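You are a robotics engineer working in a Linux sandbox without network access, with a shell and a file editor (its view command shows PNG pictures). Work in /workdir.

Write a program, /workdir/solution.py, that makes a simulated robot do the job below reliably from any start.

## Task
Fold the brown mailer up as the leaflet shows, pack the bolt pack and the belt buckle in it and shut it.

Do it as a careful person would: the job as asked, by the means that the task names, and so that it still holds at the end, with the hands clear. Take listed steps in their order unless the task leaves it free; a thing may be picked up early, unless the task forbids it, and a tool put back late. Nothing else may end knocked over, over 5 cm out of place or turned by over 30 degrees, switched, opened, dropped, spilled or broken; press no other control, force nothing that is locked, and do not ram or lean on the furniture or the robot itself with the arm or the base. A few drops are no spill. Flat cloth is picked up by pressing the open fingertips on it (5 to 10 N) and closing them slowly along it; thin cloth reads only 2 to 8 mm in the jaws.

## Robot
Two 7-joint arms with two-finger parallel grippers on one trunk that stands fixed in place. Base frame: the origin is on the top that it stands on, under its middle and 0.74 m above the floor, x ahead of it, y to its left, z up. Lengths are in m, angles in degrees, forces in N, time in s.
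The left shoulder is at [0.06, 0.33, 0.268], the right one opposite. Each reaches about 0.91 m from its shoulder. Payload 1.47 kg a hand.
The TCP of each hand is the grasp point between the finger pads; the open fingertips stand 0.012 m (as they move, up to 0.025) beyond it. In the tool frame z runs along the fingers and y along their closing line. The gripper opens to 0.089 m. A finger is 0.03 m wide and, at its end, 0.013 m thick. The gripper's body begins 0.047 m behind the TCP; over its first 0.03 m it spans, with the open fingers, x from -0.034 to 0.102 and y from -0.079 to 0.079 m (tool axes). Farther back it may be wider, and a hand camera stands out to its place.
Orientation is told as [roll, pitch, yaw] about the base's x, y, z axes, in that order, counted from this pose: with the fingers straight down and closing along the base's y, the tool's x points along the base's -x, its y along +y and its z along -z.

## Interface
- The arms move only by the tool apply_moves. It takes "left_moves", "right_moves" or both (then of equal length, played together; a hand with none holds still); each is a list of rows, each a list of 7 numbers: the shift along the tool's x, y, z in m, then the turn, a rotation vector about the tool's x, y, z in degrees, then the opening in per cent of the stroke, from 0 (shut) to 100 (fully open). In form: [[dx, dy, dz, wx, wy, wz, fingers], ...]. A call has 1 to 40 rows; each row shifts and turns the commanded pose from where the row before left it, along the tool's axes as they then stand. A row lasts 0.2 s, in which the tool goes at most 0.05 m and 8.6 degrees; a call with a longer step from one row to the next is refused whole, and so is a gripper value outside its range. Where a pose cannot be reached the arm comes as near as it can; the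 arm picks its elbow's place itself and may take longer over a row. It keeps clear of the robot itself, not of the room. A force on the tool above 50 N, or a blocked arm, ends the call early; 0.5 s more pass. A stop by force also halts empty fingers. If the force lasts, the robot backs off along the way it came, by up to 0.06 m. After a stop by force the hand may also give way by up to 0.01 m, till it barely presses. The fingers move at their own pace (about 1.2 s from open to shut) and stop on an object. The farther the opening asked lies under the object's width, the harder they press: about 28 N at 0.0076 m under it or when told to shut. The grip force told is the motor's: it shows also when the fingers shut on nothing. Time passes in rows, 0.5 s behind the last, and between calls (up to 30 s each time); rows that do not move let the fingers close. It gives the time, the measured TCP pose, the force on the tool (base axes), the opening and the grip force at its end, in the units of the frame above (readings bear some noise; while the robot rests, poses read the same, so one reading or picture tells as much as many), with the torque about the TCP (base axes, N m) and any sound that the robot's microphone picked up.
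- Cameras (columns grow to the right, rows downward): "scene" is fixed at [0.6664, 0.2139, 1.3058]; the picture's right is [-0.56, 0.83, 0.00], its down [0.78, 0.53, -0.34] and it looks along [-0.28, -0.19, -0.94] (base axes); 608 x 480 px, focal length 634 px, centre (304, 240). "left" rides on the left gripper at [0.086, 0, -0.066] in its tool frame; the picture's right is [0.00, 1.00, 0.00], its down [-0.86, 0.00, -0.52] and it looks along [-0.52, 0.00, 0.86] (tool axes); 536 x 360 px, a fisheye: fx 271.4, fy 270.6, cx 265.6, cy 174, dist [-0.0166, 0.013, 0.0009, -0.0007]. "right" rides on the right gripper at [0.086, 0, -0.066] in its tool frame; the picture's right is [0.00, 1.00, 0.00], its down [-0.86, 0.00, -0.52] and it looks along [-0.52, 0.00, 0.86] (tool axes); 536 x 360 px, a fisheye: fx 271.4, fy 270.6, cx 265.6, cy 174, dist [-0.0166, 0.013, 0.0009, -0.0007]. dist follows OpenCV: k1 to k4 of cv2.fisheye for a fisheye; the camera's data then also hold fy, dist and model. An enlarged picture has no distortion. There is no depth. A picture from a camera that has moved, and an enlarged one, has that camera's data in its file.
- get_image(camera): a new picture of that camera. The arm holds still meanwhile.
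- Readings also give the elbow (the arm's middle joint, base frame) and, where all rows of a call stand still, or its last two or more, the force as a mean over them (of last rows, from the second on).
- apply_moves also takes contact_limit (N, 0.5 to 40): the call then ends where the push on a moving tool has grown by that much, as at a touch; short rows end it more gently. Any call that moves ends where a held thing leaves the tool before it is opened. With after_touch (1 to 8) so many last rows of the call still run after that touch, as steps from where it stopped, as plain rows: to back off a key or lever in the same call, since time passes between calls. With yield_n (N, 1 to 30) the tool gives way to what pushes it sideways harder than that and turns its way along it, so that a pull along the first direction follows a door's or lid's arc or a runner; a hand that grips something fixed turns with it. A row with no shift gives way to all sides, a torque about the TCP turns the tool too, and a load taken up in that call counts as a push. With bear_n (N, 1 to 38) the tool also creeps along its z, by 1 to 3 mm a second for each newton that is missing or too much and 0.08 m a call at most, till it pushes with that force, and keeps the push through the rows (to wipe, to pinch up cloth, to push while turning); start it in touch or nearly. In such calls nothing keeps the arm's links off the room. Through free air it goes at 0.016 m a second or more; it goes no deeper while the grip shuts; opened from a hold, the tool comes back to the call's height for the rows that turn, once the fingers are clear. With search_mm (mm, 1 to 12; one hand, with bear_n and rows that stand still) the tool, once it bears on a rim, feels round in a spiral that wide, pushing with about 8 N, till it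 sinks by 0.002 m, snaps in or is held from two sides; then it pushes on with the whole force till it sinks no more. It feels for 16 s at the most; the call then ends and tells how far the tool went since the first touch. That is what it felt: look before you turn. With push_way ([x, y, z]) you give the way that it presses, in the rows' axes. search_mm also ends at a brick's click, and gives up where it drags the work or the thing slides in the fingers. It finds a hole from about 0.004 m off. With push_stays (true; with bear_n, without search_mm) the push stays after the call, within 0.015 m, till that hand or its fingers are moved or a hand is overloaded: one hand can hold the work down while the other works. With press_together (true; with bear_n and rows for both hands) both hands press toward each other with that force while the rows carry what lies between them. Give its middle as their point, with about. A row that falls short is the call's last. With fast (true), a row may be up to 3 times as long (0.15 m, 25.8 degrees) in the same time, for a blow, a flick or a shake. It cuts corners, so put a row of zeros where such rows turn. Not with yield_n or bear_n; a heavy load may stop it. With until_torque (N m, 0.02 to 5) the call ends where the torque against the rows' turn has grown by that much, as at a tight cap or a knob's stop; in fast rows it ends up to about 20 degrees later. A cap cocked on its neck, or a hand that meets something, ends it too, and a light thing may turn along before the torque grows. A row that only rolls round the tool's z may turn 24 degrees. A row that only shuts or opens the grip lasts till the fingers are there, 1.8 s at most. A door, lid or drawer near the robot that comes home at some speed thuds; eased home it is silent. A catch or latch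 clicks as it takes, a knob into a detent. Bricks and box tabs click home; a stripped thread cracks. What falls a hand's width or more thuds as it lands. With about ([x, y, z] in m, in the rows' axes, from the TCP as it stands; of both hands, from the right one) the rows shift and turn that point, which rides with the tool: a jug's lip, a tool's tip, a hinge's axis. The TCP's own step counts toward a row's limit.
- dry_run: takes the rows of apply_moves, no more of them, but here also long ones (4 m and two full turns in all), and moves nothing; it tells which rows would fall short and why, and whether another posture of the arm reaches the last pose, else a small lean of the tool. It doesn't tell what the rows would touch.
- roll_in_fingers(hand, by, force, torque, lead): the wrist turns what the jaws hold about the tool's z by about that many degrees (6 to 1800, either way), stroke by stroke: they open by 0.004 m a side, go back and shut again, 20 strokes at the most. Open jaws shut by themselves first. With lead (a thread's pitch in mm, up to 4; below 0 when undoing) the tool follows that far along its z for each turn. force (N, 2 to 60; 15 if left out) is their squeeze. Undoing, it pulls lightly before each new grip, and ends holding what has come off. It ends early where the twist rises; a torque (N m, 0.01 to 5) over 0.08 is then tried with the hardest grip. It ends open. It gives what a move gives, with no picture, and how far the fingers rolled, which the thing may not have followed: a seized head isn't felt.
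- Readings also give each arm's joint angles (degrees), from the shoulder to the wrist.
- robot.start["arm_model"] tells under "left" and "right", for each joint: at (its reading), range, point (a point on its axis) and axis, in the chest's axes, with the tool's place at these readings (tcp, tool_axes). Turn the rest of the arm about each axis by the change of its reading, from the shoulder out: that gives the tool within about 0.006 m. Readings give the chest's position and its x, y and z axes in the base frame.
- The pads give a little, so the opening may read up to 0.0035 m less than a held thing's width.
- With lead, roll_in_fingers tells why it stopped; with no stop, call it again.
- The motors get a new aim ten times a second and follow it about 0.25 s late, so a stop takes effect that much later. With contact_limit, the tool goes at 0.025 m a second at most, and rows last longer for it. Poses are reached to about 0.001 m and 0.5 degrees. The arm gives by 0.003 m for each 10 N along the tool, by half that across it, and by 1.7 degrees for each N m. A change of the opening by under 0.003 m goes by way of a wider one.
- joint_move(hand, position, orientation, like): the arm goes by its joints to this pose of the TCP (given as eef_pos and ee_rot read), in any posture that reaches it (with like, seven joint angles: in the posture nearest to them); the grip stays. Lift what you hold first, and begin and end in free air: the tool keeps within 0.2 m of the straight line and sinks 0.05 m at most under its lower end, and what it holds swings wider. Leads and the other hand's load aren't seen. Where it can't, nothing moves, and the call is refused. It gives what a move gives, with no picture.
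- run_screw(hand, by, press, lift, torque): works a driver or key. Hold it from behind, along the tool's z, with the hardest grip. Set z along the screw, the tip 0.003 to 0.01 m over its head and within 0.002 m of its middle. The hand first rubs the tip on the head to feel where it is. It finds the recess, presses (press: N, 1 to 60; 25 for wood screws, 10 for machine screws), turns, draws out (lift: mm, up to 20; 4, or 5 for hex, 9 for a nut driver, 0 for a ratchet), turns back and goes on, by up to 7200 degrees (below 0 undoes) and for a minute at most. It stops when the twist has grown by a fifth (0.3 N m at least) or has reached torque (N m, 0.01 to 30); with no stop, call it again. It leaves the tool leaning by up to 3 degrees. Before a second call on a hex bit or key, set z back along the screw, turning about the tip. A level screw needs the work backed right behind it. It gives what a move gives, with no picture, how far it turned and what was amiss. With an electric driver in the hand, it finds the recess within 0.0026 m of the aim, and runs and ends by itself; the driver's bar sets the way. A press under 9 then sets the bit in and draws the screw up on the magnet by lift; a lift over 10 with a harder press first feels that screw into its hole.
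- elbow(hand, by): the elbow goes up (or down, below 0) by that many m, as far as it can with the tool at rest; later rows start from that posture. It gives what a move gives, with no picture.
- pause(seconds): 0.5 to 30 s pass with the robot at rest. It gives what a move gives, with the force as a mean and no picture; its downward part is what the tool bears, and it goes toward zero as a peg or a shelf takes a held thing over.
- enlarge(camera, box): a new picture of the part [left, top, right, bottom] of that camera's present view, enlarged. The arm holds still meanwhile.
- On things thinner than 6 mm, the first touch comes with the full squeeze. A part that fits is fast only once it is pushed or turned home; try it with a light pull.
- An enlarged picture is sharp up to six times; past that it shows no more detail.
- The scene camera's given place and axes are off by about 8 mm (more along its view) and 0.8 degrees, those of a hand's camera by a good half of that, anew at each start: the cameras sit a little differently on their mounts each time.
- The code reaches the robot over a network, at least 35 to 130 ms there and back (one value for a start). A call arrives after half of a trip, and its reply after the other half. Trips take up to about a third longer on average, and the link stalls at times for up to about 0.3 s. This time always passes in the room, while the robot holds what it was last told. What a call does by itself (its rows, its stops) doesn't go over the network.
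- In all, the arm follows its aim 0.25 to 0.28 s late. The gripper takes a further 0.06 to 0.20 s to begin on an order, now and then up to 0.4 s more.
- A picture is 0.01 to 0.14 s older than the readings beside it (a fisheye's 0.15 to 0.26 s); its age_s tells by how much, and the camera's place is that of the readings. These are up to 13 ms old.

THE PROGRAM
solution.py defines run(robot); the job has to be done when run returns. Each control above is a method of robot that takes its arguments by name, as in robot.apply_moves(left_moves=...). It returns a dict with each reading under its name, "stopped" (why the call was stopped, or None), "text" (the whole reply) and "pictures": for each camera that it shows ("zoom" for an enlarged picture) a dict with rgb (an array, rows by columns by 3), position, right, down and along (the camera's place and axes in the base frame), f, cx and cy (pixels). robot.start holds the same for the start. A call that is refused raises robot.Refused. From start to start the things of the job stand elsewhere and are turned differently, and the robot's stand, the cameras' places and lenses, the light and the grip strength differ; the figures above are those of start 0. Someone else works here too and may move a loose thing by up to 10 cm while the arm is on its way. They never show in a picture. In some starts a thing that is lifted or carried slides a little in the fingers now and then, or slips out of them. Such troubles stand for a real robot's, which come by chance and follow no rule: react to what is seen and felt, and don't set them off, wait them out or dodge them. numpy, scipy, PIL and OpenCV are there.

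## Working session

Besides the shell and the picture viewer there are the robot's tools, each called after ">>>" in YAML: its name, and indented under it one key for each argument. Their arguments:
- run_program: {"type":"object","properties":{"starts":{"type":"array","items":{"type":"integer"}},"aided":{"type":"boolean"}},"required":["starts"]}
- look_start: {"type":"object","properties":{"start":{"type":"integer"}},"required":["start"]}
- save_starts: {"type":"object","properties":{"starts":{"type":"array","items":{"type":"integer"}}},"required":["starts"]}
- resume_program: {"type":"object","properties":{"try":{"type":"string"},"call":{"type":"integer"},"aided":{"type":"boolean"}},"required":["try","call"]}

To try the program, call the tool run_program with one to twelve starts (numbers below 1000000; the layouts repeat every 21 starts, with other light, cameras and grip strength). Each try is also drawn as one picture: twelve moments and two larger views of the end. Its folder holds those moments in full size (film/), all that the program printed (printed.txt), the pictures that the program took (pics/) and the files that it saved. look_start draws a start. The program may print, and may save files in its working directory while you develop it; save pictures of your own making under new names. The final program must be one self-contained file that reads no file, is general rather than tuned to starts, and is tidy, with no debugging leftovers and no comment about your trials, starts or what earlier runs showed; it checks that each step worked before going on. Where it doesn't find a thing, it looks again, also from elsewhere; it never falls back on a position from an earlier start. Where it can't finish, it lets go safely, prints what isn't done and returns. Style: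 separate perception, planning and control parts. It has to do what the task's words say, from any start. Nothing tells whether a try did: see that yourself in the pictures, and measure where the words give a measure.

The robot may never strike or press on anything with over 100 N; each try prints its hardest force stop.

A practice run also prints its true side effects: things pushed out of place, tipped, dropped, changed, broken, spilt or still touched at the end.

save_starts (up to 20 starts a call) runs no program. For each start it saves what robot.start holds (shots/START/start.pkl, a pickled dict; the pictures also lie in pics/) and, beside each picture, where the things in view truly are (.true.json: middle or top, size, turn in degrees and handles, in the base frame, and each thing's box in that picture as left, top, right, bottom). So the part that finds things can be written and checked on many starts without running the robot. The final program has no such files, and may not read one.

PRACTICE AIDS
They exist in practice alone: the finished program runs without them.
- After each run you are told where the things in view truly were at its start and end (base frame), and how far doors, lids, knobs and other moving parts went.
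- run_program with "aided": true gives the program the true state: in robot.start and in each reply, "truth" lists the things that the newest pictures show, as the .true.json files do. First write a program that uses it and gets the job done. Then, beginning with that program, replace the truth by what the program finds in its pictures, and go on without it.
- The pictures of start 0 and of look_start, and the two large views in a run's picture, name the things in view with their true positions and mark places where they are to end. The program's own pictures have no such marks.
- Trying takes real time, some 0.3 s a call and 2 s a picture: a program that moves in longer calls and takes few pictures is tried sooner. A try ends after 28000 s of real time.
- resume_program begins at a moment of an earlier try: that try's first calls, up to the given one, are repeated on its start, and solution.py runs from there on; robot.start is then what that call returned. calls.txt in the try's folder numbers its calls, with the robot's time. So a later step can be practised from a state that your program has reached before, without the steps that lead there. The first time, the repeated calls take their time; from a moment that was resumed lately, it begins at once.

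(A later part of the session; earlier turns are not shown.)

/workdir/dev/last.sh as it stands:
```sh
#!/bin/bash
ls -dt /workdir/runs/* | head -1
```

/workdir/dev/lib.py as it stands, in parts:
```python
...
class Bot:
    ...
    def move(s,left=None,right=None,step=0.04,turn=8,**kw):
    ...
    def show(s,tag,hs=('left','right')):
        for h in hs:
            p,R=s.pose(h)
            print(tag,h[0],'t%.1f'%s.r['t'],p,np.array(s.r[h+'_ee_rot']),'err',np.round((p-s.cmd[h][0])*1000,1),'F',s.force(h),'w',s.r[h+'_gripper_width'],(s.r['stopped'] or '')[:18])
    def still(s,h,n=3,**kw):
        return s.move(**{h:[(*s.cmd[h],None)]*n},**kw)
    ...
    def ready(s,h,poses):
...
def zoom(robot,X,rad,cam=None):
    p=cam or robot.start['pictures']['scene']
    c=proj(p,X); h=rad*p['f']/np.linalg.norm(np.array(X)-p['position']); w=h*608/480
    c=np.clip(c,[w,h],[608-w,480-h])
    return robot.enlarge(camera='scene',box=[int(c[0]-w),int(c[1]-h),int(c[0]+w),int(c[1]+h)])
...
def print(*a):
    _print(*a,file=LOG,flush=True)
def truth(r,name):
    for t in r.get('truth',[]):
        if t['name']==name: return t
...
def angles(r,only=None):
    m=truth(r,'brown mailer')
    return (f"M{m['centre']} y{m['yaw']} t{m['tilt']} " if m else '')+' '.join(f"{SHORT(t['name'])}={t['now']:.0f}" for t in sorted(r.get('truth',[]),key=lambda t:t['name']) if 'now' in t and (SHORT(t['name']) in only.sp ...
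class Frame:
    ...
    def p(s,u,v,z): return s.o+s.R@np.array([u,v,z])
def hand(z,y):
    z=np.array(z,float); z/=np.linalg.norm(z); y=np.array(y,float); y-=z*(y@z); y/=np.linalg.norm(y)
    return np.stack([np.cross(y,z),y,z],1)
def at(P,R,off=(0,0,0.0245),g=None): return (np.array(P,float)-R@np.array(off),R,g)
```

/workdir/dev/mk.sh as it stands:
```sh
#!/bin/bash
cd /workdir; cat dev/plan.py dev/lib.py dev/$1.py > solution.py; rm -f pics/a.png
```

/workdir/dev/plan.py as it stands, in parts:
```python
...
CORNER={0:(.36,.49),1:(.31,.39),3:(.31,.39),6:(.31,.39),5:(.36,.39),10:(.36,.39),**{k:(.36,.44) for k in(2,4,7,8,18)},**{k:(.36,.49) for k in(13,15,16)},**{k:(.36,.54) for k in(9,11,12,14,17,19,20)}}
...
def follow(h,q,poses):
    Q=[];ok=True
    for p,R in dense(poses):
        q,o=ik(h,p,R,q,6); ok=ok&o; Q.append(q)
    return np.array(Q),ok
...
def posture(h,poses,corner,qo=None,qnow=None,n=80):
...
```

```bash
cd /workdir; ls . pics start0 start0/pics shots/11 shots/11/pics; cat dev/e4.py; cat shots/11/pics/*scene.true.json | head -c 5000
```

```text
.:
dev
pics
runs
shots
solution.py
start0

pics:
leaf1.png
leaf11.png
leaf8.png
m0.png
m12.png
m18.png
m6.png

shots/11:
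pics
start.pkl

shots/11/pics:
000_left.json
000_left.png
000_left.true.json
000_right.json
000_right.png
000_right.true.json
000_scene.json
000_scene.png
000_scene.true.json

start0:
pics

start0/pics:
000_left.json
000_left.png
000_right.json
000_right.png
000_scene.json
000_scene.png
def run(robot):
    b=Bot(robot)
    qs=lambda h:np.array(b.r[h+'_joint angles'])
    def mv(h,p,R,g=None,**k):
        q=qs(h); p0,R0_=b.cmd[h]; rv=Rot.from_matrix(R0_.T@R).as_rotvec()
        for f in np.linspace(0,1,20): q,_=ik(h,p0+(np.array(p)-p0)*f,R0_@Rot.from_rotvec(rv*f).as_matrix(),q)
        b.move(**{h:[(p,R,g)]},**k); print('mv',qs(h),'minnorm',np.round(q,1))
    def jm(h,p,R,like):
        t=b.r['t']
        try: b.r=robot.joint_move(hand=h,position=list(map(float,p)),orientation=list(map(float,rpy_of(R))),like=list(map(float,like)))
        except robot.Refused as e: print('refused',e); return
        b.cmd[h]=b.pose(h); print('jm',qs(h),np.round(like,1),round(b.r['t']-t,1),[l for l in b.r['text'].split('\n') if not l.startswith(('t:','left_','right_','chest'))])
    h='right'; R=rot('z',180)@R0; p=np.array([0.35,-0.1,0.2])
    q,ok=ik(h,p,R,[0,0,40,120,0,60,0],lock=2); jm(h,p,R,q)
    for i in range(2): b.still(h,10); print('still',qs(h))
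    mv(h,[0.3,0.0,0.1],R); mv(h,[0.3,-0.1,0.1],R); mv(h,[0.3,0.0,0.1],R);mv(h,[0.3,-0.1,0.1],R,step=0.005)
    mv(h,[0.3,-0.1,0.1],rot('x',30)@R); mv(h,[0.3,-0.1,0.1],rot('y',30)@R); mv(h,[0.3,-0.1,0.1],rot('y',-30)@R); mv(h,[0.3,-0.1,0.1],R)
    mv(h,[0.3,-0.1,0.1],rot('z',80)@R); mv(h,[0.3,-0.1,0.1],rot('z',120)@R);  mv(h,[0.3,-0.1,0.1],R); mv(h,[0.3,-0.1,0.1],rot('z',-90)@R); mv(h,[0.4,-0.2,0.3],R)
    h='left'; p=np.array([0.4,0.2,0.3])
    q,ok=ik(h,p,R,[0,0,20,120,0,60,0],lock=2); jm(h,p,R,q)
{"time_s": 0.0, "things": [{"name": "brown mailer", "centre": [0.238, 0.043, 0.002], "size": [0.186, 0.113, 0.003], "yaw": 63.0, "tilt": 0, "foot_top_z": [0.0, 0.003], "box": [238, 260, 381, 342]}, {"name": "bolt pack", "centre": [0.139, -0.243, 0.009], "size": [0.07, 0.045, 0.017], "yaw": 129.0, "tilt": 0, "foot_top_z": [0.0, 0.017], "box": [91, 360, 140, 413]}, {"name": "brown mailer inside", "top": [0.234, 0.045, 0.003], "size": [0.142, 0.086], "yaw": 63.0}, {"name": "belt buckle", "centre": [0.179, 0.375, 0.011], "size": [0.098, 0.046, 0.022], "yaw": -35.0, "tilt": 0, "foot_top_z": [0.0, 0.022], "box": [368, 179, 379, 201]}, {"name": "brown mailer front wall", "centre": [0.316, 0.003, 0.002], "moves": "turns", "axis": [-0.46, -0.89, 0.0], "pivot": [0.288, 0.017, 0.002], "now": 0.0, "shut_open": [90.0, 0.0], "box": [273, 300, 407, 371]}, {"name": "brown mailer left front ear", "centre": [0.262, -0.099, 0.002], "handles": [[0.25, -0.114, 0.002]], "moves": "turns", "axis": [-0.89, 0.46, 0.0], "pivot": [0.276, -0.077, 0.002], "now": -0.0, "shut_open": [90.0, 0.0], "box": [240, 342, 293, 377]}, {"name": "brown mailer right inner wall", "centre": [0.326, 0.216, 0.002], "handles": [[0.337, 0.236, 0.002]], "moves": "turns", "axis": [0.89, -0.46, 0.0], "pivot": [0.312, 0.188, 0.002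], "now": 0.0, "shut_open": [90.0, 0.0], "box": [394, 244, 450, 285]}, {"name": "brown mailer right wall top", "centre": [0.311, 0.185, 0.002], "moves": "turns", "axis": [0.89, -0.46, 0.0], "pivot": [0.309, 0.182, 0.002], "now": 0.0, "shut_open": [90.0, 0.0]}, {"name": "brown mailer right front ear", "centre": [0.367, 0.106, 0.002], "handles": [[0.373, 0.125, 0.002]], "moves": "turns", "axis": [0.89, -0.46, 0.0], "pivot": [0.358, 0.082, 0.002], "now": -0.0, "shut_open": [90.0, 0.0], "box": [384, 291, 429, 324]}, {"name": "brown mailer right outer wall", "centre": [0.295, 0.154, 0.002], "moves": "turns", "axis": [0.89, -0.46, 0.0], "pivot": [0.28, 0.126, 0.002], "now": -0.0, "shut_open": [90.0, 0.0], "box": [345, 250, 419, 291]}, {"name": "brown mailer right back ear", "centre": [0.213, 0.185, 0.002], "handles": [[0.226, 0.2, 0.002]], "moves": "turns", "axis": [0.89, -0.46, 0.0], "pivot": [0.2, 0.164, 0.002], "now": 0.0, "shut_open": [90.0, 0.0], "box": [325, 238, 367, 260]}, {"name": "brown mailer left outer wall", "centre": [0.181, -0.068, 0.002], "moves": "turns", "axis": [-0.89, 0.46, 0.0], "pivot": [0.195, -0.04, 0.002], "now": -0.0, "shut_open": [90.0, 0.0], "box": [198, 295, 271, 358]}, {"name": "brown mailer left wall top", "centre": [0.165, -0.099, 0.002], "moves": "turns", "axis": [-0.89, 0.46, 0.0], "pivot": [0.166, -0.096, 0.002], "now": 0.0, "shut_open": [90.0, 0.0], "box": [196, 309, 227, 358]}, {"name": "brown mailer left inner wall", "centre": [0.149, -0.13, 0.002], "handles": [[0.138, -0.15, 0.002]], "moves": "turns", "axis": [-0.89, 0.46, 0.0], "pivot": [0.163, -0.102, 0.002], "now": 0.0, "shut_open": [90.0, 0.0], "box": [155, 310, 223, 373]}, {"name": "brown mailer right lid wing", "centre": [0.13, 0.217, 0.002], "handles": [[0.131, 0.242, 0.002]], "moves":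 "turns", "axis": [0.89, -0.46, 0.0], "pivot": [0.121, 0.195, 0.002], "now": 0.0, "shut_open": [90.0, 0.0], "box": [292, 212, 332, 242]}, {"name": "brown mailer back wall", "centre": [0.159, 0.083, 0.002], "moves": "turns", "axis": [0.46, 0.89, 0.0], "pivot": [0.187, 0.069, 0.002], "now": -0.0, "shut_open": [90.0, 0.0], "box": [225, 241, 342, 294]}]}
```

View /workdir/start0/pics/000_scene.png

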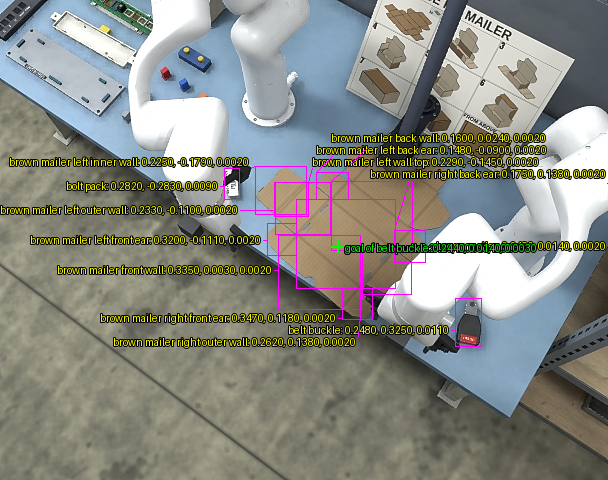

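View /workdir/pics/leaf11.png

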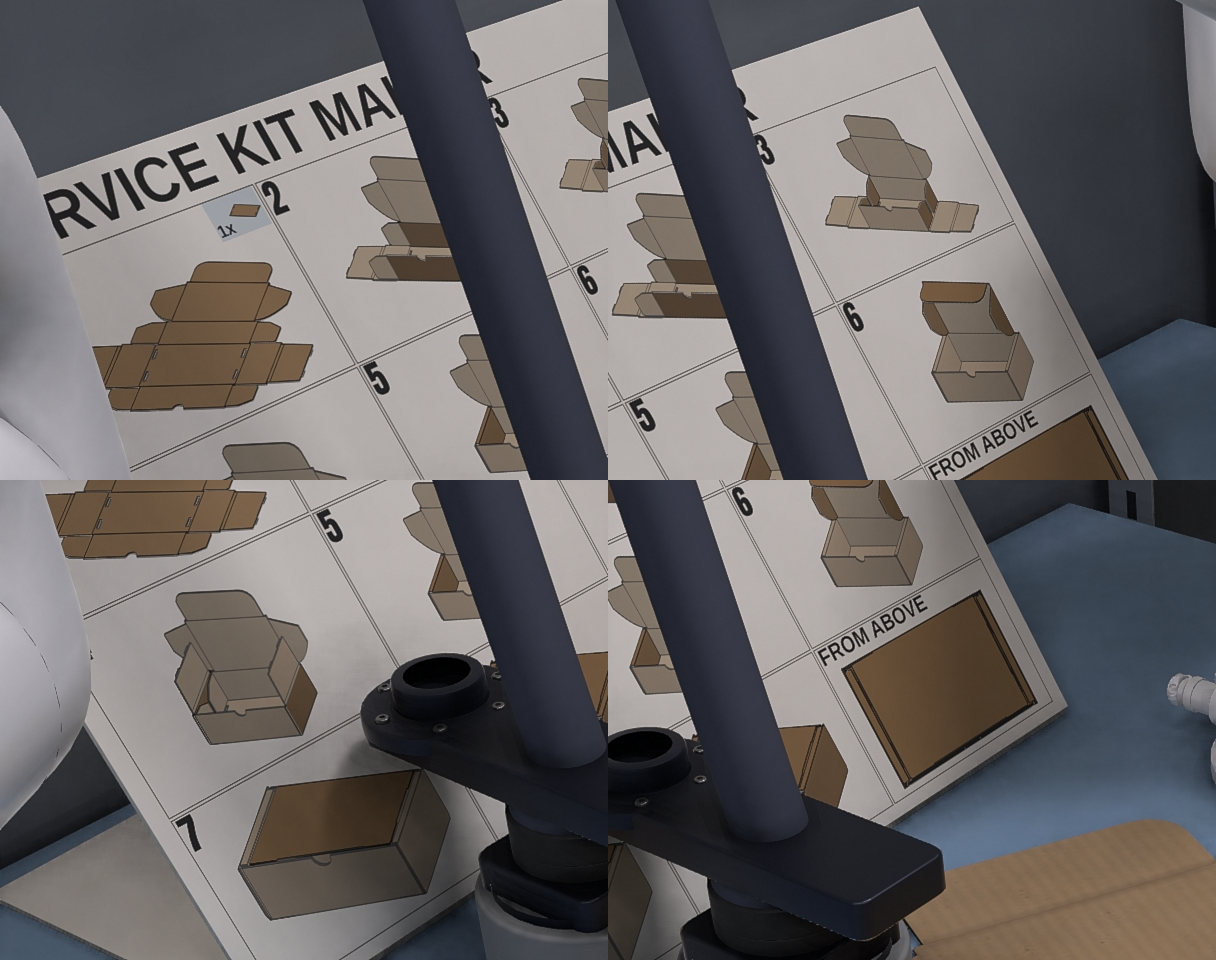

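View /workdir/shots/11/pics/000_scene.png

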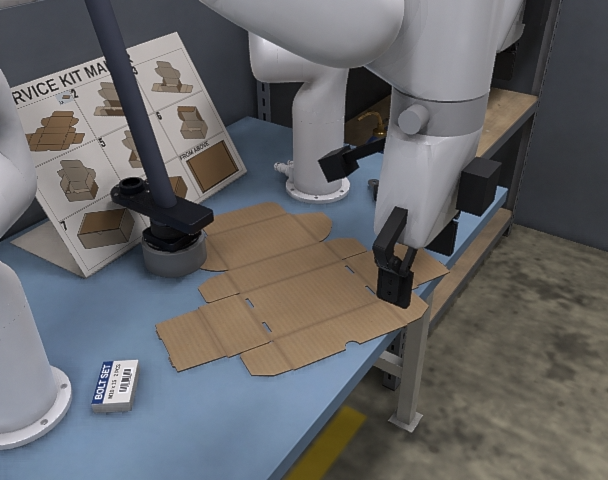

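```bash
cd /workdir; python3 - <<'E'
import json,glob,sys
sys.path.insert(0,'dev')
from plan import CORNER
import numpy as np
for s in range(21):
    T={}
    for k in (s,s+21):
      for f in glob.glob(f'shots/{k}/pics/*.true.json'):
        for t in json.load(open(f))['things']: T.setdefault(t['name'],t)
    m=T['brown mailer']; x,y=m['centre'][:2]; a=np.radians(m['yaw']); u=np.array([np.cos(a),np.sin(a)]); v=np.array([-u[1],u[0]])
    P=lambda U,V:np.array([x,y])+U*u+V*v
    fx=max(P(.14,-.115)[0],P(-.14,-.115)[0]); 
    d=-np.array([x,y]); 
    g=lambda n:(T[n]['centre'][:2],T[n]['yaw']) if n in T else None
    print(s,CORNER[s],(x,y),m['yaw'],'frontx %.3f'%fx,'pole uv %.3f %.3f'%(d@u,d@v),g('bolt pack'),g('belt buckle'))
E
```

```text
0 (0.36, 0.49) (0.248, 0.014) 83.0 frontx 0.379 pole uv -0.044 0.244 ([0.282, -0.283], -139.0) ([0.248, 0.325], 23.0)
1 (0.31, 0.39) (0.176, -0.11) 68.0 frontx 0.335 pole uv 0.036 0.204 ([0.2, -0.4], -128.0) ([0.044, 0.187], 123.0)
2 (0.36, 0.44) (0.24, -0.045) 83.0 frontx 0.371 pole uv 0.015 0.244 ([0.247, -0.382], 75.0) ([0.2, 0.281], 80.0)
3 (0.31, 0.39) (0.167, -0.101) 119.0 frontx 0.335 pole uv 0.169 0.097 ([0.244, -0.44], -138.0) ([0.114, 0.23], 22.0)
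4 (0.36, 0.44) (0.247, -0.045) 122.0 frontx 0.419 pole uv 0.169 0.186 ([0.15, -0.432], 105.0) ([0.287, 0.335], -45.0)
5 (0.36, 0.39) (0.247, -0.052) 83.0 frontx 0.378 pole uv 0.022 0.251 ([0.245, -0.397], 102.0) ([0.228, 0.222], -164.0)
6 (0.31, 0.39) (0.163, -0.116) 119.0 frontx 0.331 pole uv 0.180 0.086 ([0.2, -0.388], 145.0) ([0.121, 0.217], -165.0)
7 (0.36, 0.44) (0.201, -0.053) 63.0 frontx 0.367 pole uv -0.044 0.203 ([0.26, -0.307], -1.0) ([0.184, 0.317], -91.0)
8 (0.36, 0.44) (0.197, -0.045) 60.0 frontx 0.367 pole uv -0.060 0.193 ([0.203, -0.331], -33.0) ([0.197, 0.354], -173.0)
9 (0.36, 0.54) (0.216, 0.113) 118.0 frontx 0.383 pole uv 0.002 0.244 ([0.195, -0.317], 159.0) ([0.274, 0.394], 89.0)
10 (0.36, 0.39) (0.235, -0.067) 105.0 frontx 0.382 pole uv 0.126 0.210 ([0.194, -0.363], 16.0) ([0.225, 0.334], -168.0)
11 (0.36, 0.54) (0.238, 0.043) 63.0 frontx 0.404 pole uv -0.146 0.193 ([0.139, -0.243], 129.0) ([0.179, 0.375], -35.0)
12 (0.36, 0.54) (0.198, 0.073) 95.0 frontx 0.325 pole uv -0.055 0.204 ([0.123, -0.202], 47.0) ([0.222, 0.397], 142.0)
13 (0.36, 0.49) (0.225, 0.038) 70.0 frontx 0.381 pole uv -0.113 0.198 ([0.26, -0.265], -48.0) ([0.306, 0.333], 110.0)
14 (0.36, 0.54) (0.216, 0.062) 71.0 frontx 0.370 pole uv -0.129 0.184 ([0.129, -0.211], -74.0) ([0.263, 0.376], 87.0)
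15 (0.36, 0.49) (0.243, -0.012) 55.0 frontx 0.418 pole uv -0.130 0.206 ([0.213, -0.369], 88.0) ([0.263, 0.324], -119.0)
16 (0.36, 0.49) (0.212, 0.074) 106.0 frontx 0.361 pole uv -0.013 0.224 ([0.29, -0.337], 127.0) ([0.251, 0.412], -76.0)
17 (0.36, 0.54) (0.21, 0.101) 75.0 frontx 0.357 pole uv -0.152 0.177 ([0.291, -0.259], -9.0) ([0.19, 0.374], -44.0)
18 (0.36, 0.44) (0.197, -0.047) 54.0 frontx 0.372 pole uv -0.078 0.187 ([0.228, -0.361], 60.0) ([0.202, 0.353], 109.0)
19 (0.36, 0.54) (0.207, 0.083) 70.0 frontx 0.363 pole uv -0.149 0.166 ([0.199, -0.289], 152.0) ([0.265, 0.358], 9.0)
20 (0.36, 0.54) (0.261, 0.064) 103.0 frontx 0.405 pole uv -0.004 0.269 ([0.115, -0.174], -70.0) None
```

```bash
cd /workdir; cat > dev/off.py <<'E'
# offline helpers
import sys,pickle,json,glob,os
os.chdir('/tmp')
exec(open('/workdir/dev/plan.py').read()); exec(open('/workdir/dev/lib.py').read()); print=_print
def start(s):
    r=pickle.load(open(f'/workdir/shots/{s}/start.pkl','rb')); T={}
    for f in glob.glob(f'/workdir/shots/{s}/pics/*.true.json'):
        for t in json.load(open(f))['things']: T.setdefault(t['name'],t)
    r['truth']=list(T.values()); return r
E
python3 - <<'E'
exec(open('/workdir/dev/off.py').read())
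r=start(11); m=truth(r,'brown mailer'); M=Frame(*m['centre'][:2],m['yaw']); C=(.36,.54)
print(r['left_joint angles'],r['right_joint angles'],r['left_eef_pos'],r['right_eef_pos'])
Rw=M.R@hand((0,np.tan(np.radians(25)),-1),(0,-1,0));U=0.07; E=(0,0.0444,0.012)
for y in((1,0,0),(-1,0,0),(0,1,0),(0,-1,0)):
  Rp=M.R@hand((0.4,0,-1),y)
  w=[at(M.p(-0.05,0.02,0.2),Rp,g=0),at(M.p(-0.05,0.02,0.008),Rp,g=0)]
  q,sc,c=posture('right',w,C,None); print(y,q,sc,c)
  if q is None: continue
  Q,ok=follow('right',q,w)
  w=[at(M.p(U,-0.16,0.15),Rw,E,g=100),at(M.p(U,-0.13,0.0),Rw,E),at(M.p(U,-0.02,0.04),Rw,E)]
  print('   ',posture('left',w,C,Q[-1,0]))
E
```

```text
[48.5, -34.2, -27.9, 131.8, -15.6, 79.5, -152.3] [28.5, -2.1, 2.6, 118.2, 0.1, 63.9, -149.0] [0.3821, 0.2613, 0.3006] [0.4533, -0.093, 0.2347]
(1, 0, 0) [113.2403 -49.9526 -40.6562 155.4743 -47.0865  52.3785 -49.1404] 0.010138330808305066 0.010138330808305066
    (array([ 89.1456,  25.0198, -58.903 , 104.5247,  21.5962,  88.8902,  85.3815]), np.float64(0.03737130268099604), np.float64(0.03737130268099604))
(-1, 0, 0) [-24.3781  95.2095 127.4999 150.993  -79.0748 102.6088 151.9008] 0.02423374536541824 0.025546463945796155
    (array([ 89.1456,  25.0198, -58.903 , 104.5247,  21.5962,  88.8902,  85.3815]), np.float64(0.03737736535200419), np.float64(0.03737736535200419))
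(0, 1, 0) [ -42.3908   72.0434  127.1423  152.5506  -67.0811   76.6189 -124.7722] 0.03304278033243235 0.03304278033243235
    (array([-87.8044, -27.5623, 116.7041, 104.3037,  23.9925,  89.9512,  83.3092]), np.float64(0.023519459227996364), np.float64(0.023519459227996364))
(0, -1, 0) [-33.4823  83.3412 126.2295 151.6647 -73.3747  89.1193  59.0766] 0.033042780332432534 0.033042780332432534
    (array([-87.8044, -27.5623, 116.7041, 104.3037,  23.9925,  89.9512,  83.3092]), np.float64(0.015899657807441587), np.float64(0.015899657807441587))
```

```bash
cd /workdir; python3 - <<'E'
exec(open('/workdir/dev/off.py').read())
r=start(11); m=truth(r,'brown mailer'); M=Frame(*m['centre'][:2],m['yaw']); C=(.36,.54)
Rw=M.R@hand((0,np.tan(np.radians(25)),-1),(0,-1,0));U=0.07; E=(0,0.0444,0.012)
for pin in ((-0.07,0.0),(-.12,0.0)):
 for y in((1,0,0),(-1,0,0),(0,1,0),(0,-1,0)):
  Rp=M.R@hand((0.0,0,-1),y)
  w=[at(M.p(*pin,0.2),Rp,g=0),at(M.p(*pin,0.008),Rp,g=0)]
  q,sc,c=posture('right',w,C,None,np.array(r['right_joint angles'])); print(pin,y,np.round(q),sc,c)
  if q is None: continue
  Q,ok=follow('right',q,w)
  w=[at(M.p(U,-0.16,0.15),Rw,E,g=100),at(M.p(U,-0.13,0.0),Rw,E),at(M.p(U,-0.02,0.04),Rw,E)]
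  print('   ',posture('left',w,C,Q[-1,0],np.array(r['left_joint angles'])))
E
```

```text
(-0.07, 0.0) (1, 0, 0) [ 36. -27.  26. 141.  13.  65. -99.] 0.034812090889655395 0.034812090889655395
    (array([ 82.5238,  21.2488, -50.217 , 104.8363,  17.7166,  87.4241,  88.7518]), np.float64(0.02231157381553961), np.float64(0.02231157381553961))
(-0.07, 0.0) (-1, 0, 0) [  2. -43.  52. 139.  34.  74.  62.] 0.04 0.04753983797618498
    (array([ 82.5238,  21.2488, -50.217 , 104.8363,  17.7166,  87.4241,  88.7518]), np.float64(0.02229906951117025), np.float64(0.02229906951117025))
(-0.07, 0.0) (0, 1, 0) [ -41.   54.  123.  138.  -44.   82. -139.] 0.04 0.05485020832504586
    (array([ 82.5238,  21.2488, -50.217 , 104.8363,  17.7166,  87.4241,  88.7518]), np.float64(-0.00437570257210728), np.float64(-0.00437570257210728))
(-0.07, 0.0) (0, -1, 0) [ 17. -34.  42. 140.  23.  68. -19.] 0.04 0.051286630175472164
    (array([ 82.5238,  21.2488, -50.217 , 104.8363,  17.7166,  87.4241,  88.7518]), np.float64(0.009372738809806411), np.float64(0.009372738809806411))
(-0.12, 0.0) (1, 0, 0) [  38.  -39.   23.  149.   15.   69. -102.] 0.012112565902678039 0.012112565902678039
    (array([ 82.5238,  21.2488, -50.217 , 104.8363,  17.7166,  87.4241,  88.7518]), np.float64(0.04), np.float64(0.055737515735129826))
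(-0.12, 0.0) (-1, 0, 0) [-57.  54. 135. 146. -36.  80. 126.] 0.034531959481210156 0.034531959481210156
    (array([ 82.5238,  21.2488, -50.217 , 104.8363,  17.7166,  87.4241,  88.7518]), np.float64(0.04), np.float64(0.055737515735129826))
(-0.12, 0.0) (0, 1, 0) [ -48.   62.  130.  145.  -42.   86. -137.] 0.0321506833380686 0.0321506833380686
    (array([ 82.5238,  21.2488, -50.217 , 104.8363,  17.7166,  87.4241,  88.7518]), np.float64(0.03355643383982641), np.float64(0.03355643383982641))
(-0.12, 0.0) (0, -1, 0) [ 36. -39.  25. 148.  17.  69. -14.] 0.031033074989340756 0.031033074989340756
    (array([ 82.5238,  21.2488, -50.217 , 104.8363,  17.7166,  87.4241,  88.7518]), np.float64(0.034501066060109775), np.float64(0.034501066060109775))
```

```bash
cd /workdir; cat > dev/e3.py <<'E'
def run(robot):
    b=Bot(robot)
    m=truth(b.r,'brown mailer'); M=Frame(*m['centre'][:2],m['yaw'])
    Rp=M.R@hand((0,0,-1),(-1,0,0))
    Rw=M.R@hand((0,np.tan(np.radians(25)),-1),(0,-1,0))
    U=0.07; E=(0,0.0444,0.012); H='left'
    w=[at(M.p(-0.07,0.0,0.2),Rp,g=0),at(M.p(-0.07,0.0,0.008),Rp,g=0)]
    b.ready('right',w); b.move(right=w)
    b.still('right',5,bear_n=20,push_stays=True)
    w=[at(M.p(U,-0.16,0.15),Rw,E,g=100),at(M.p(U,-0.13,0.0),Rw,E),at(M.p(U,-0.02,0.04),Rw,E)]
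    b.ready(H,w); b.move(left=w[:2])
    b.move(left=[at(M.p(U,-0.127,-0.012),Rw,E),at(M.p(U,-0.1135,-0.012),Rw,E)],step=0.005); b.show('under',[H])
    f0=np.array(robot.pause(seconds=4)[H+'_ft_force'])
    zoom(robot,M.p(0,-0.05,0.03),0.12)
    def push(a):
        t=np.radians(a)
        if a<=60: 
            c=np.array([-0.063*np.cos(t),0.063*np.sin(t)])+0.013*np.array([np.sin(np.radians(25)),-np.cos(np.radians(25))])
            return at(M.p(U,-0.0565+c[0],c[1]),Rw,E)
        return at(M.p(U,-0.0565-0.05*np.cos(t)-0.0015*np.sin(t),0.0015+0.05*np.sin(t)),Rw,E)
    A=0
    for a,back in((5,None),(10,None),(20,0),(30,None),(40,0),(50,None),(60,10),(75,None),(90,30),(105,None),(120,50),(140,65)):
        b.move(left=[push(x) for x in np.linspace(A,a,int((a-A)/10)+2)[1:]],step=0.005); r=robot.pause(seconds=4); print(a,np.round(M.R.T@(np.array(r[H+'_ft_force'])-f0),2),angles(r)); A=a
        if back is not None:
            b.move(left=[push(x) for x in np.linspace(a,back,6)],step=0.006); print('  back',angles(b.r)); r=robot.pause(seconds=5); print('  5s',angles(r)); A=back
        if a==75: zoom(robot,M.p(0,-0.05,0.03),0.12)
    zoom(robot,M.p(0,-0.05,0.03),0.12)
    r=robot.pause(seconds=30); print('  30s',angles(r))
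E
dev/mk.sh e3
```

```text
(no output)
```

>>> run_program:
  starts: [11]
  aided: true

```text
start 11: the program crashed; ended at 42 s after 15 calls; force stops 0; side effects: kit box is still touched; picture: runs/013_start11/film.png
truly, at the start (base frame, m): brown mailer middle [0.238, 0.043, 0.002], turned 63.0 degrees; bolt pack middle [0.139, -0.243, 0.009], turned 129.0 degrees; brown mailer inside top [0.234, 0.045, 0.003], turned 63.0 degrees; belt buckle middle [0.179, 0.375, 0.011], turned -35.0 degrees; brown mailer front wall middle [0.316, 0.003, 0.002], turned to 0.0 degrees (shut 90.0, open 0.0); brown mailer left front ear middle [0.262, -0.099, 0.002], turned to -0.0 degrees (shut 90.0, open 0.0); brown mailer right inner wall middle [0.326, 0.216, 0.002], turned to 0.0 degrees (shut 90.0, open 0.0); brown mailer right wall top middle [0.311, 0.185, 0.002], turned to 0.0 degrees (shut 90.0, open 0.0); brown mailer right front ear middle [0.367, 0.106, 0.002], turned to -0.0 degrees (shut 90.0, open 0.0); brown mailer right outer wall middle [0.295, 0.154, 0.002], turned to -0.0 degrees (shut 90.0, open 0.0); brown mailer right back ear middle [0.213, 0.185, 0.002], turned to 0.0 degrees (shut 90.0, open 0.0); brown mailer left outer wall middle [0.181, -0.068, 0.002], turned to -0.0 degrees (shut 90.0, open 0.0); brown mailer left wall top middle [0.165, -0.099, 0.002], turned to 0.0 degrees (shut 90.0, open 0.0); brown mailer left inner wall middle [0.149, -0.13, 0.002], turned to 0.0 degrees (shut 90.0, open 0.0); brown mailer right lid wing middle [0.13, 0.217, 0.002], turned to 0.0 degrees (shut 90.0, open 0.0); brown mailer back wall middle [0.159, 0.083, 0.002], turned to -0.0 degrees (shut 90.0, open 0.0)
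truly, at the end (base frame, m): brown mailer middle [0.236, 0.046, 0.002], turned 64.0 degrees; bolt pack middle [0.139, -0.243, 0.009], turned 129.0 degrees; brown mailer inside top [0.232, 0.048, 0.003], turned 64.0 degrees; belt buckle middle [0.179, 0.375, 0.011], turned -35.0 degrees; brown mailer right front ear middle [0.364, 0.111, 0.002], turned to -0.0 degrees (shut 90.0, open 0.0); brown mailer left outer wall middle [0.181, -0.066, 0.002], turned to 0.0 degrees (shut 90.0, open 0.0); brown mailer front wall middle [0.315, 0.008, 0.002], turned to 0.9 degrees (shut 90.0, open 0.0); brown mailer left wall top middle [0.166, -0.098, 0.002], turned to -0.0 degrees (shut 90.0, open 0.0); brown mailer left front ear middle [0.264, -0.095, 0.002], turned to 0.0 degrees (shut 90.0, open 0.0); brown mailer left back ear middle [0.108, -0.019, 0.002], turned to 0.0 degrees (shut 90.0, open 0.0); brown mailer right outer wall middle [0.291, 0.158, 0.002], turned to 0.0 degrees (shut 90.0, open 0.0); brown mailer back wall middle [0.157, 0.085, 0.002], turned to 0.0 degrees (shut 90.0, open 0.0); brown mailer left inner wall middle [0.151, -0.129, 0.002], turned to -0.0 degrees (shut 90.0, open 0.0); brown mailer right wall top middle [0.306, 0.19, 0.002], turned to 0.0 degrees (shut 90.0, open 0.0); brown mailer right inner wall middle [0.321, 0.221, 0.002], turned to 0.0 degrees (shut 90.0, open 0.0); brown mailer left lid wing middle [0.033, 0.028, 0.002], turned to 0.0 degrees (shut 90.0, open 0.0)
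truly, parts that move: brown mailer front wall turns from 90 (shut) to 0 (open) degrees: 0 at the start, 0 to 11.3 on the way, 0.9 at the end; brown mailer left front ear turns from 90 (shut) to 0 (open) degrees: -0 at the start, -0 to -0 on the way, 0 at the end; brown mailer right inner wall turns from 90 (shut) to 0 (open) degrees: 0 at the start, 0 to 0 on the way, 0 at the end; brown mailer right wall top turns from 90 (shut) to 0 (open) degrees: 0 at the start, 0 to 0 on the way, 0 at the end; brown mailer right front ear turns from 90 (shut) to 0 (open) degrees: -0 at the start, -0 to -0 on the way, -0 at the end; brown mailer right outer wall turns from 90 (shut) to 0 (open) degrees: -0 at the start, -0 to -0 on the way, 0 at the end; brown mailer right back ear turns from 90 (shut) to 0 (open) degrees: 0 at the start, 0 to 0 on the way, -0 at the end; brown mailer left outer wall turns from 90 (shut) to 0 (open) degrees: -0 at the start, -0 to -0 on the way, 0 at the end
Traceback (most recent call last):
  File "solution.py", line 227, in run
    b.move(left=[push(x) for x in np.linspace(a,back,6)],step=0.006); print('  back',angles(b.r)); r=robot.pause(seconds=5); print('  5s',angles(r)); A=back
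    ~~~~~~^^^^^^^^^^^^^^^^^^^^^^^^^^^^^^^^^^^^^^^^^^^^^^^^^^^^^^^^^^
  File "solution.py", line 155, in move
    if getattr(s,'off',0) and getattr(s,'strict',1): raise RuntimeError('off')
                                                     ^^^^^^^^^^^^^^^^^^^^^^^^^
RuntimeError: off
```

```bash
cd /workdir; d=$(dev/last.sh); cat $d/log.txt; ls $d $d/pics
```

```text
ready right [  2. -43.  52. 139.  34.  74.  62.] score 0.040 clear 0.048 way 0.048 low 0.22
ready left [ 83.  21. -50. 105.  18.  87.  89.] score 0.022 clear 0.022 way 0.023 low 0.18
under l t18.0 [0.3441 0.0681 0.0172] [ -24.6    0.2 -116.6] err [ 4.5 -1.7 -0.4] F [ 9.7 -4.3 -7.7] w 0.0891 
5 [ 2.26  2.16 -0.6 ] M[0.238, 0.044, 0.002] y63.0 t0 
10 [4.2  0.57 1.1 ] M[0.238, 0.045, 0.002] y63.0 t0 fw=2
20 [2.45 6.64 7.1 ] M[0.236, 0.046, 0.002] y64.0 t0 fw=11
   OFF ['left']
/workdir/runs/013_start11:
calls.txt
film
film.png
log.txt
pics
printed.txt
solution.py

/workdir/runs/013_start11/pics:
000_left.json
000_left.png
000_right.json
000_right.png
000_scene.json
000_scene.png
011_zoom.json
011_zoom.png
```

View /workdir/runs/013_start11/pics/011_zoom.png

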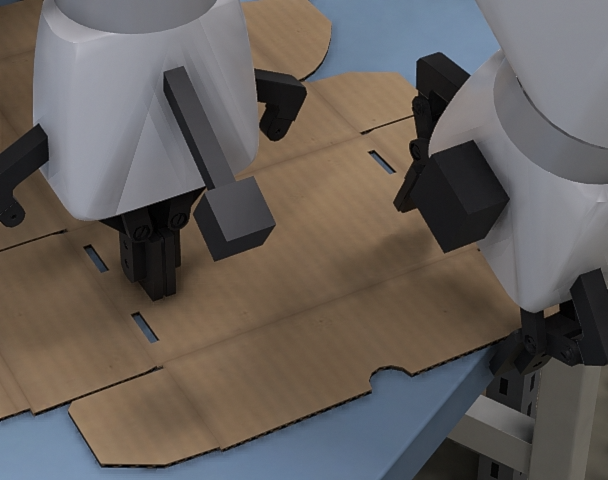

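View /workdir/runs/013_start11/film.png

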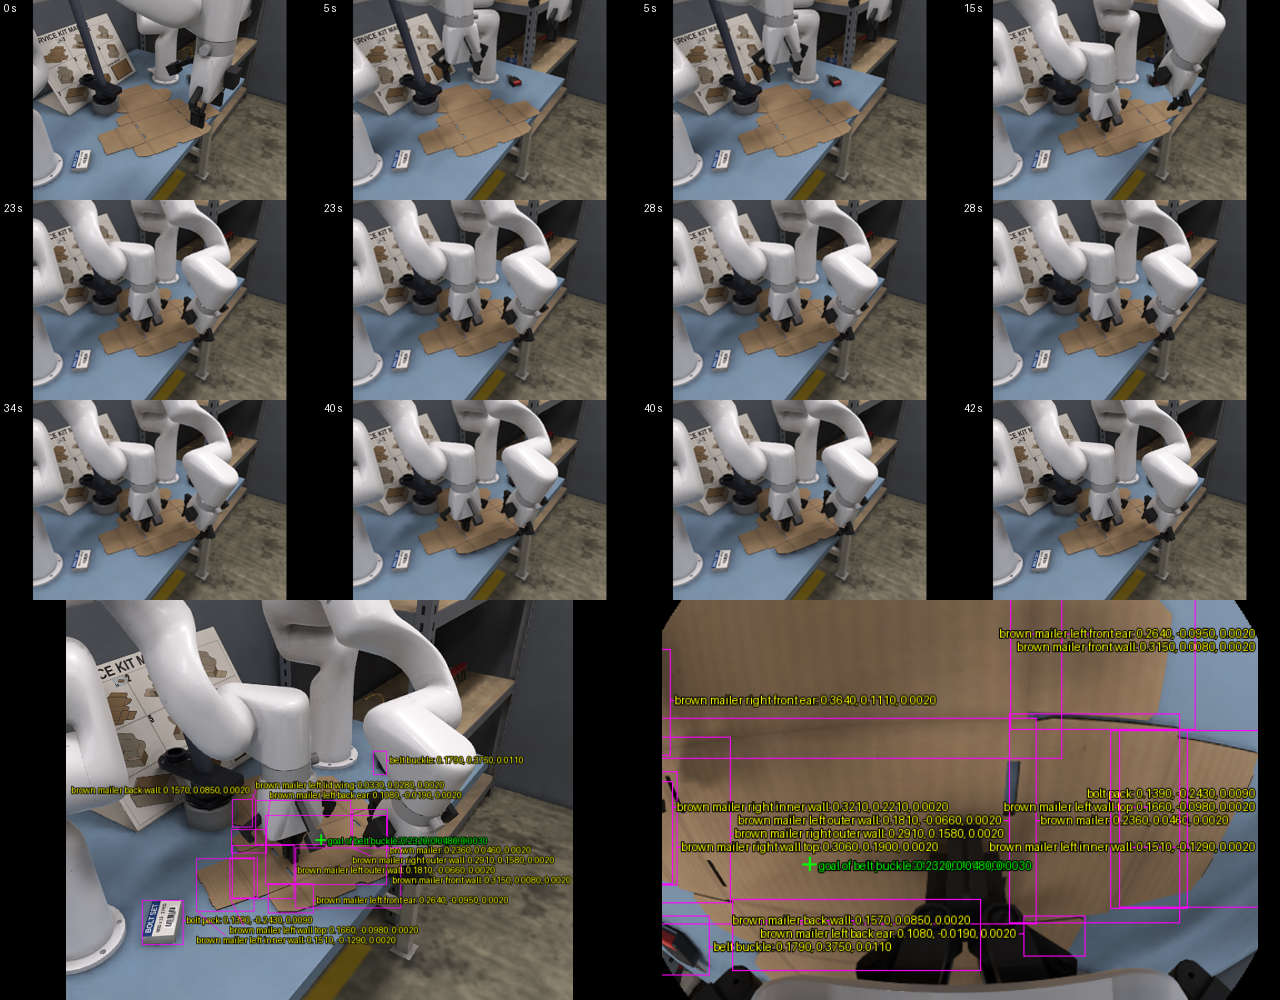

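```bash
cd /workdir; cat > dev/e3.py <<'E'
def run(robot):
    b=Bot(robot)
    m=truth(b.r,'brown mailer'); M=Frame(*m['centre'][:2],m['yaw'])
    Rp=M.R@hand((0,0,-1),(-1,0,0)); T=50
    RW=lambda T:M.R@hand((0,np.tan(np.radians(T)),-1),(0,-1,0)); Rw=RW(T)
    U=0.085; E=(0,0.0444,0.012); H='left'
    w=[at(M.p(-0.07,0.0,0.2),Rp,g=0),at(M.p(-0.07,0.0,0.008),Rp,g=0)]
    b.ready('right',w); b.move(right=w)
    b.still('right',5,bear_n=25,push_stays=True)
    w=[at(M.p(U,-0.16,0.15),Rw,E,g=100),at(M.p(U,-0.13,0.0),Rw,E),at(M.p(U,-0.02,0.04),Rw,E)]
    b.ready(H,w); b.move(left=w[:2])
    b.move(left=[at(M.p(U,-0.127,-0.008),Rw,E),at(M.p(U,-0.116,-0.008),Rw,E)],step=0.005); b.show('under',[H])
    f0=np.array(robot.pause(seconds=4)[H+'_ft_force'])
    def push(a):
        t=np.radians(a); r=.058-.008*min(1,a/30)
        return at(M.p(U,-0.0565-r*np.cos(t)-0.0015*np.sin(t),0.0015+r*np.sin(t)-0.0015*np.cos(t)),Rw,E)
    A=0; b.move(left=[push(0)],step=0.003)
    for a,back in((5,None),(10,None),(20,5),(30,None),(40,5),(50,None),(60,10),(75,None),(90,20),(105,None),(120,40),(135,55)):
        b.move(left=[push(x) for x in np.linspace(A,a,int((a-A)/10)+2)[1:]],step=0.005); r=robot.pause(seconds=4); print(a,np.round(M.R.T@(np.array(r[H+'_ft_force'])-f0),2),angles(r)); A=a
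        if back is not None:
            b.move(left=[push(x) for x in np.linspace(a,back,6)],step=0.006); print('  back',angles(b.r)); r=robot.pause(seconds=5); print('  5s',np.round(M.R.T@(np.array(r[H+'_ft_force'])-f0),2),angles(r)); A=back
        if a==75: zoom(robot,M.p(0,-0.05,0.03),0.12)
    zoom(robot,M.p(0,-0.05,0.03),0.12)
    r=robot.pause(seconds=30); print('  30s',angles(r))
E
dev/mk.sh e3
```

```text
(no output)
```

>>> run_program:
  starts: [11]
  aided: true

```text
start 11: the program ran to its end; ended at 184 s after 47 calls; force stops 0; side effects: kit box is still touched; picture: runs/014_start11/film.png
truly, at the start (base frame, m): brown mailer middle [0.238, 0.043, 0.002], turned 63.0 degrees; bolt pack middle [0.139, -0.243, 0.009], turned 129.0 degrees; brown mailer inside top [0.234, 0.045, 0.003], turned 63.0 degrees; belt buckle middle [0.179, 0.375, 0.011], turned -35.0 degrees; brown mailer front wall middle [0.316, 0.003, 0.002], turned to 0.0 degrees (shut 90.0, open 0.0); brown mailer left front ear middle [0.262, -0.099, 0.002], turned to -0.0 degrees (shut 90.0, open 0.0); brown mailer right inner wall middle [0.326, 0.216, 0.002], turned to 0.0 degrees (shut 90.0, open 0.0); brown mailer right wall top middle [0.311, 0.185, 0.002], turned to 0.0 degrees (shut 90.0, open 0.0); brown mailer right front ear middle [0.367, 0.106, 0.002], turned to -0.0 degrees (shut 90.0, open 0.0); brown mailer right outer wall middle [0.295, 0.154, 0.002], turned to -0.0 degrees (shut 90.0, open 0.0); brown mailer right back ear middle [0.213, 0.185, 0.002], turned to 0.0 degrees (shut 90.0, open 0.0); brown mailer left outer wall middle [0.181, -0.068, 0.002], turned to -0.0 degrees (shut 90.0, open 0.0); brown mailer left wall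 top middle [0.165, -0.099, 0.002], turned to 0.0 degrees (shut 90.0, open 0.0); brown mailer left inner wall middle [0.149, -0.13, 0.002], turned to 0.0 degrees (shut 90.0, open 0.0); brown mailer right lid wing middle [0.13, 0.217, 0.002], turned to 0.0 degrees (shut 90.0, open 0.0); brown mailer back wall middle [0.159, 0.083, 0.002], turned to -0.0 degrees (shut 90.0, open 0.0)
truly, at the end (base frame, m): brown mailer middle [0.236, 0.05, 0.002], turned 66.0 degrees; bolt pack middle [0.139, -0.243, 0.009], turned 129.0 degrees; brown mailer inside top [0.232, 0.052, 0.003], turned 66.0 degrees; belt buckle middle [0.179, 0.375, 0.011], turned -35.0 degrees; brown mailer left outer wall middle [0.185, -0.064, 0.002], turned to 0.1 degrees (shut 90.0, open 0.0); brown mailer right front ear middle [0.343, 0.128, 0.03], turned to -0.0 degrees (shut 90.0, open 0.0); brown mailer left front ear middle [0.25, -0.082, 0.03], turned to 0.0 degrees (shut 90.0, open 0.0); brown mailer front wall middle [0.297, 0.023, 0.031], turned to 70.9 degrees (shut 90.0, open 0.0); brown mailer left wall top middle [0.171, -0.096, 0.002], turned to -0.0 degrees (shut 90.0, open 0.0); brown mailer left back ear middle [0.11, -0.02, 0.002], turned to 0.1 degrees (shut 90.0, open 0.0); brown mailer back wall middle [0.155, 0.086, 0.002], turned to 0.0 degrees (shut 90.0, open 0.0); brown mailer right outer wall middle [0.286, 0.164, 0.002], turned to -0.0 degrees (shut 90.0, open 0.0); brown mailer left inner wall middle [0.157, -0.127, 0.002], turned to -0.0 degrees (shut 90.0, open 0.0); brown mailer right wall top middle [0.3, 0.196, 0.002], turned to -0.0 degrees (shut 90.0, open 0.0); brown mailer right inner wall middle [0.314, 0.228, 0.002], turned to 0.0 degrees (shut 90.0, open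 0.0); brown mailer left lid wing middle [0.033, 0.025, 0.002], turned to 0.1 degrees (shut 90.0, open 0.0)
truly, parts that move: brown mailer front wall turns from 90 (shut) to 0 (open) degrees: 0 at the start, 0 to 122.7 on the way, 70.9 at the end; brown mailer left front ear turns from 90 (shut) to 0 (open) degrees: -0 at the start, -0 to -0 on the way, 0 at the end; brown mailer right inner wall turns from 90 (shut) to 0 (open) degrees: 0 at the start, 0 to 0 on the way, 0 at the end; brown mailer right wall top turns from 90 (shut) to 0 (open) degrees: 0 at the start, 0 to 0 on the way, -0 at the end; brown mailer right front ear turns from 90 (shut) to 0 (open) degrees: -0 at the start, -0 to -0 on the way, -0 at the end; brown mailer right outer wall turns from 90 (shut) to 0 (open) degrees: -0 at the start, -0 to -0 on the way, -0 at the end; brown mailer right back ear turns from 90 (shut) to 0 (open) degrees: 0 at the start, 0 to 0 on the way, -0 at the end; brown mailer left outer wall turns from 90 (shut) to 0 (open) degrees: -0 at the start, -0 to 0.2 on the way, 0.1 at the end
```

```bash
cd /workdir; d=$(dev/last.sh); cat $d/log.txt; ls $d/pics
```

```text
ready right [  2. -43.  52. 139.  34.  74.  62.] score 0.040 clear 0.048 way 0.048 low 0.22
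ready left [ 65.  51. -51.  69.  28. 126.  78.] score 0.040 clear 0.052 way 0.025 low 0.19
under l t17.1 [0.3621 0.0754 0.0343] [ -50.4   -0.2 -116.9] err [-0.6  0.5  0.6] F [0.1 0.7 0.6] w 0.0886 
5 [ 2.12 -2.4  -2.6 ] M[0.238, 0.045, 0.002] y63.0 t0 fw=8
10 [ 2.79 -2.62 -1.6 ] M[0.238, 0.046, 0.002] y63.0 t0 fw=12
20 [ 3.55 -2.34 -2.4 ] M[0.238, 0.046, 0.002] y64.0 t0 fw=21
  back M[0.238, 0.046, 0.002] y64.0 t0 fw=9
  5s [ 0.26  1.7  -0.8 ] M[0.238, 0.046, 0.002] y64.0 t0 fw=9
30 [ 2.75 -3.2  -1.4 ] M[0.236, 0.048, 0.002] y65.0 t0 fw=28
40 [ 1.58 -2.   -2.1 ] M[0.236, 0.048, 0.002] y65.0 t0 fw=36
  back M[0.236, 0.048, 0.002] y65.0 t0 fw=18
  5s [-0.14  0.71  1.3 ] M[0.236, 0.048, 0.002] y65.0 t0 fw=18
50 [ 0.69 -2.68 -0.9 ] M[0.236, 0.049, 0.002] y65.0 t0 fw=44
60 [ 2.26 -2.89 -1.3 ] M[0.236, 0.049, 0.002] y66.0 t0 fw=52
  back M[0.236, 0.049, 0.002] y66.0 t0 fw=28
  5s [0.09 0.49 0.3 ] M[0.236, 0.049, 0.002] y66.0 t0 fw=28
75 [-0.06 -3.4   0.6 ] M[0.236, 0.05, 0.002] y66.0 t0 fw=64
90 [-0.7  -2.15  2.  ] M[0.236, 0.05, 0.002] y66.0 t0 fw=77
  back M[0.236, 0.05, 0.002] y66.0 t0 fw=43
  5s [-0.32  0.62 -0.2 ] M[0.236, 0.05, 0.002] y66.0 t0 fw=43
105 [ 0.02 -2.24  2.5 ] M[0.236, 0.05, 0.002] y66.0 t0 fw=92
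120 [-0.43 -1.79  2.3 ] M[0.236, 0.05, 0.002] y66.0 t0 fw=108
  back M[0.236, 0.05, 0.002] y66.0 t0 fw=62
  5s [ 0.57  0.85 -0.4 ] M[0.236, 0.05, 0.002] y66.0 t0 fw=62
135 [-1.95 -2.12  1.7 ] M[0.236, 0.05, 0.002] y66.0 t0 fw=123
  back M[0.236, 0.05, 0.002] y66.0 t0 fw=71
  5s [1.21 0.28 0.5 ] M[0.236, 0.05, 0.002] y66.0 t0 fw=71
  30s M[0.236, 0.05, 0.002] y66.0 t0 fw=71
000_left.json
000_left.png
000_right.json
000_right.png
000_scene.json
000_scene.png
045_zoom.json
045_zoom.png
066_zoom.json
066_zoom.png
```

```bash
cd /workdir
tail -5 runs/014_start11/calls.txt | cut -c1-200
cat > dev/e5.py <<'E'
def run(robot):
    b=Bot(robot); H='left'; b.g['right']=0
    def frame():
        m=truth(b.r,'brown mailer'); return Frame(*m['centre'][:2],m['yaw'])
    M=frame(); p,R=b.cmd[H]
    Rv=M.R@hand((-.25,0,-1),(0,-1,0)); U=.07
    b.move(left=[(p+[0.01,0,0.08],R,0)]); b.move(left=[at(M.p(U,-0.05,0.1),Rv)])
    def P(a,side,r=.05):   # side +1: finger outside of the wall
        t=np.radians(a); o=side*0.0095
        return at(M.p(U,-0.0565-r*np.cos(t)-o*np.sin(t),0.0015+r*np.sin(t)-(0 if a<90 else side*0.003*np.cos(t))),Rv)
    b.move(left=[P(95,-1)])
    f0=np.array(robot.pause(seconds=2)[H+'_ft_force'])
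    def rep(tag):
        r=robot.pause(seconds=1.5); print(tag,np.round(M.R.T@(np.array(r[H+'_ft_force'])-f0),1),angles(r))
    for a in(60,50,35,20):
        b.move(left=[P(75,-1),P(a,-1)],step=.01); rep(a); b.move(left=[P(80,-1)],step=.01); print('  back',angles(b.r))
    b.move(left=[at(M.p(U,-0.07,0.09),Rv),at(M.p(U,-0.14,0.09),Rv),at(M.p(U,-0.13,0.035),Rv)])
    for a in(90,130,150,165):
        b.move(left=[P(x,1) for x in np.linspace(60,a,5)],step=.015); rep(a); b.move(left=[P(x,1) for x in np.linspace(a,50,5)],step=.02); print('  back',angles(b.r))
    M=frame()
    def E(a,r=.04,z=.035):
        t=np.radians(a); o=0.012
        return at(M.p(.09+r*np.cos(t)+o*np.sin(t),-.0565+r*np.sin(t)-o*np.cos(t),z),Rv)
    b.move(left=[at(M.p(.13,-0.1,0.035),Rv)])
    for a in(45,90,120,150):
        b.move(left=[E(x) for x in np.linspace(0,a,8)],step=.02); rep(a)
        if a==120: robot.get_image(camera='scene')
        b.move(left=[E(x) for x in np.linspace(a,-10,8)],step=.03); print('  back',angles(b.r))
    b.move(left=[at(M.p(.13,-0.1,0.2),Rv)])
    zoom(robot,M.p(0,-0.05,0.03),0.12,robot.get_image(camera='scene')['pictures']['scene'])
E
dev/mk.sh e5
```

```text
43 144.0 s pause
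44 147.8 s apply_moves
45 153.3 s pause
46 153.4 s enlarge
47 184.0 s pause
```

```bash
cd /workdir; python3 - <<'E'
s=open('dev/e5.py').read()
s=s.replace("    def P(a,side","""    Rp=b.cmd['right'][1]
    b.move(right=[at(M.p(-0.07,0,0.02),Rp),at(M.p(-0.06,0.035,0.02),Rp),at(M.p(-0.06,0.035,0.006),Rp)]); b.still('right',3,bear_n=25,push_stays=True)
    def P(a,side""")
open('dev/e5.py','w').write(s)
E
dev/mk.sh e5
```

```text
(no output)
```

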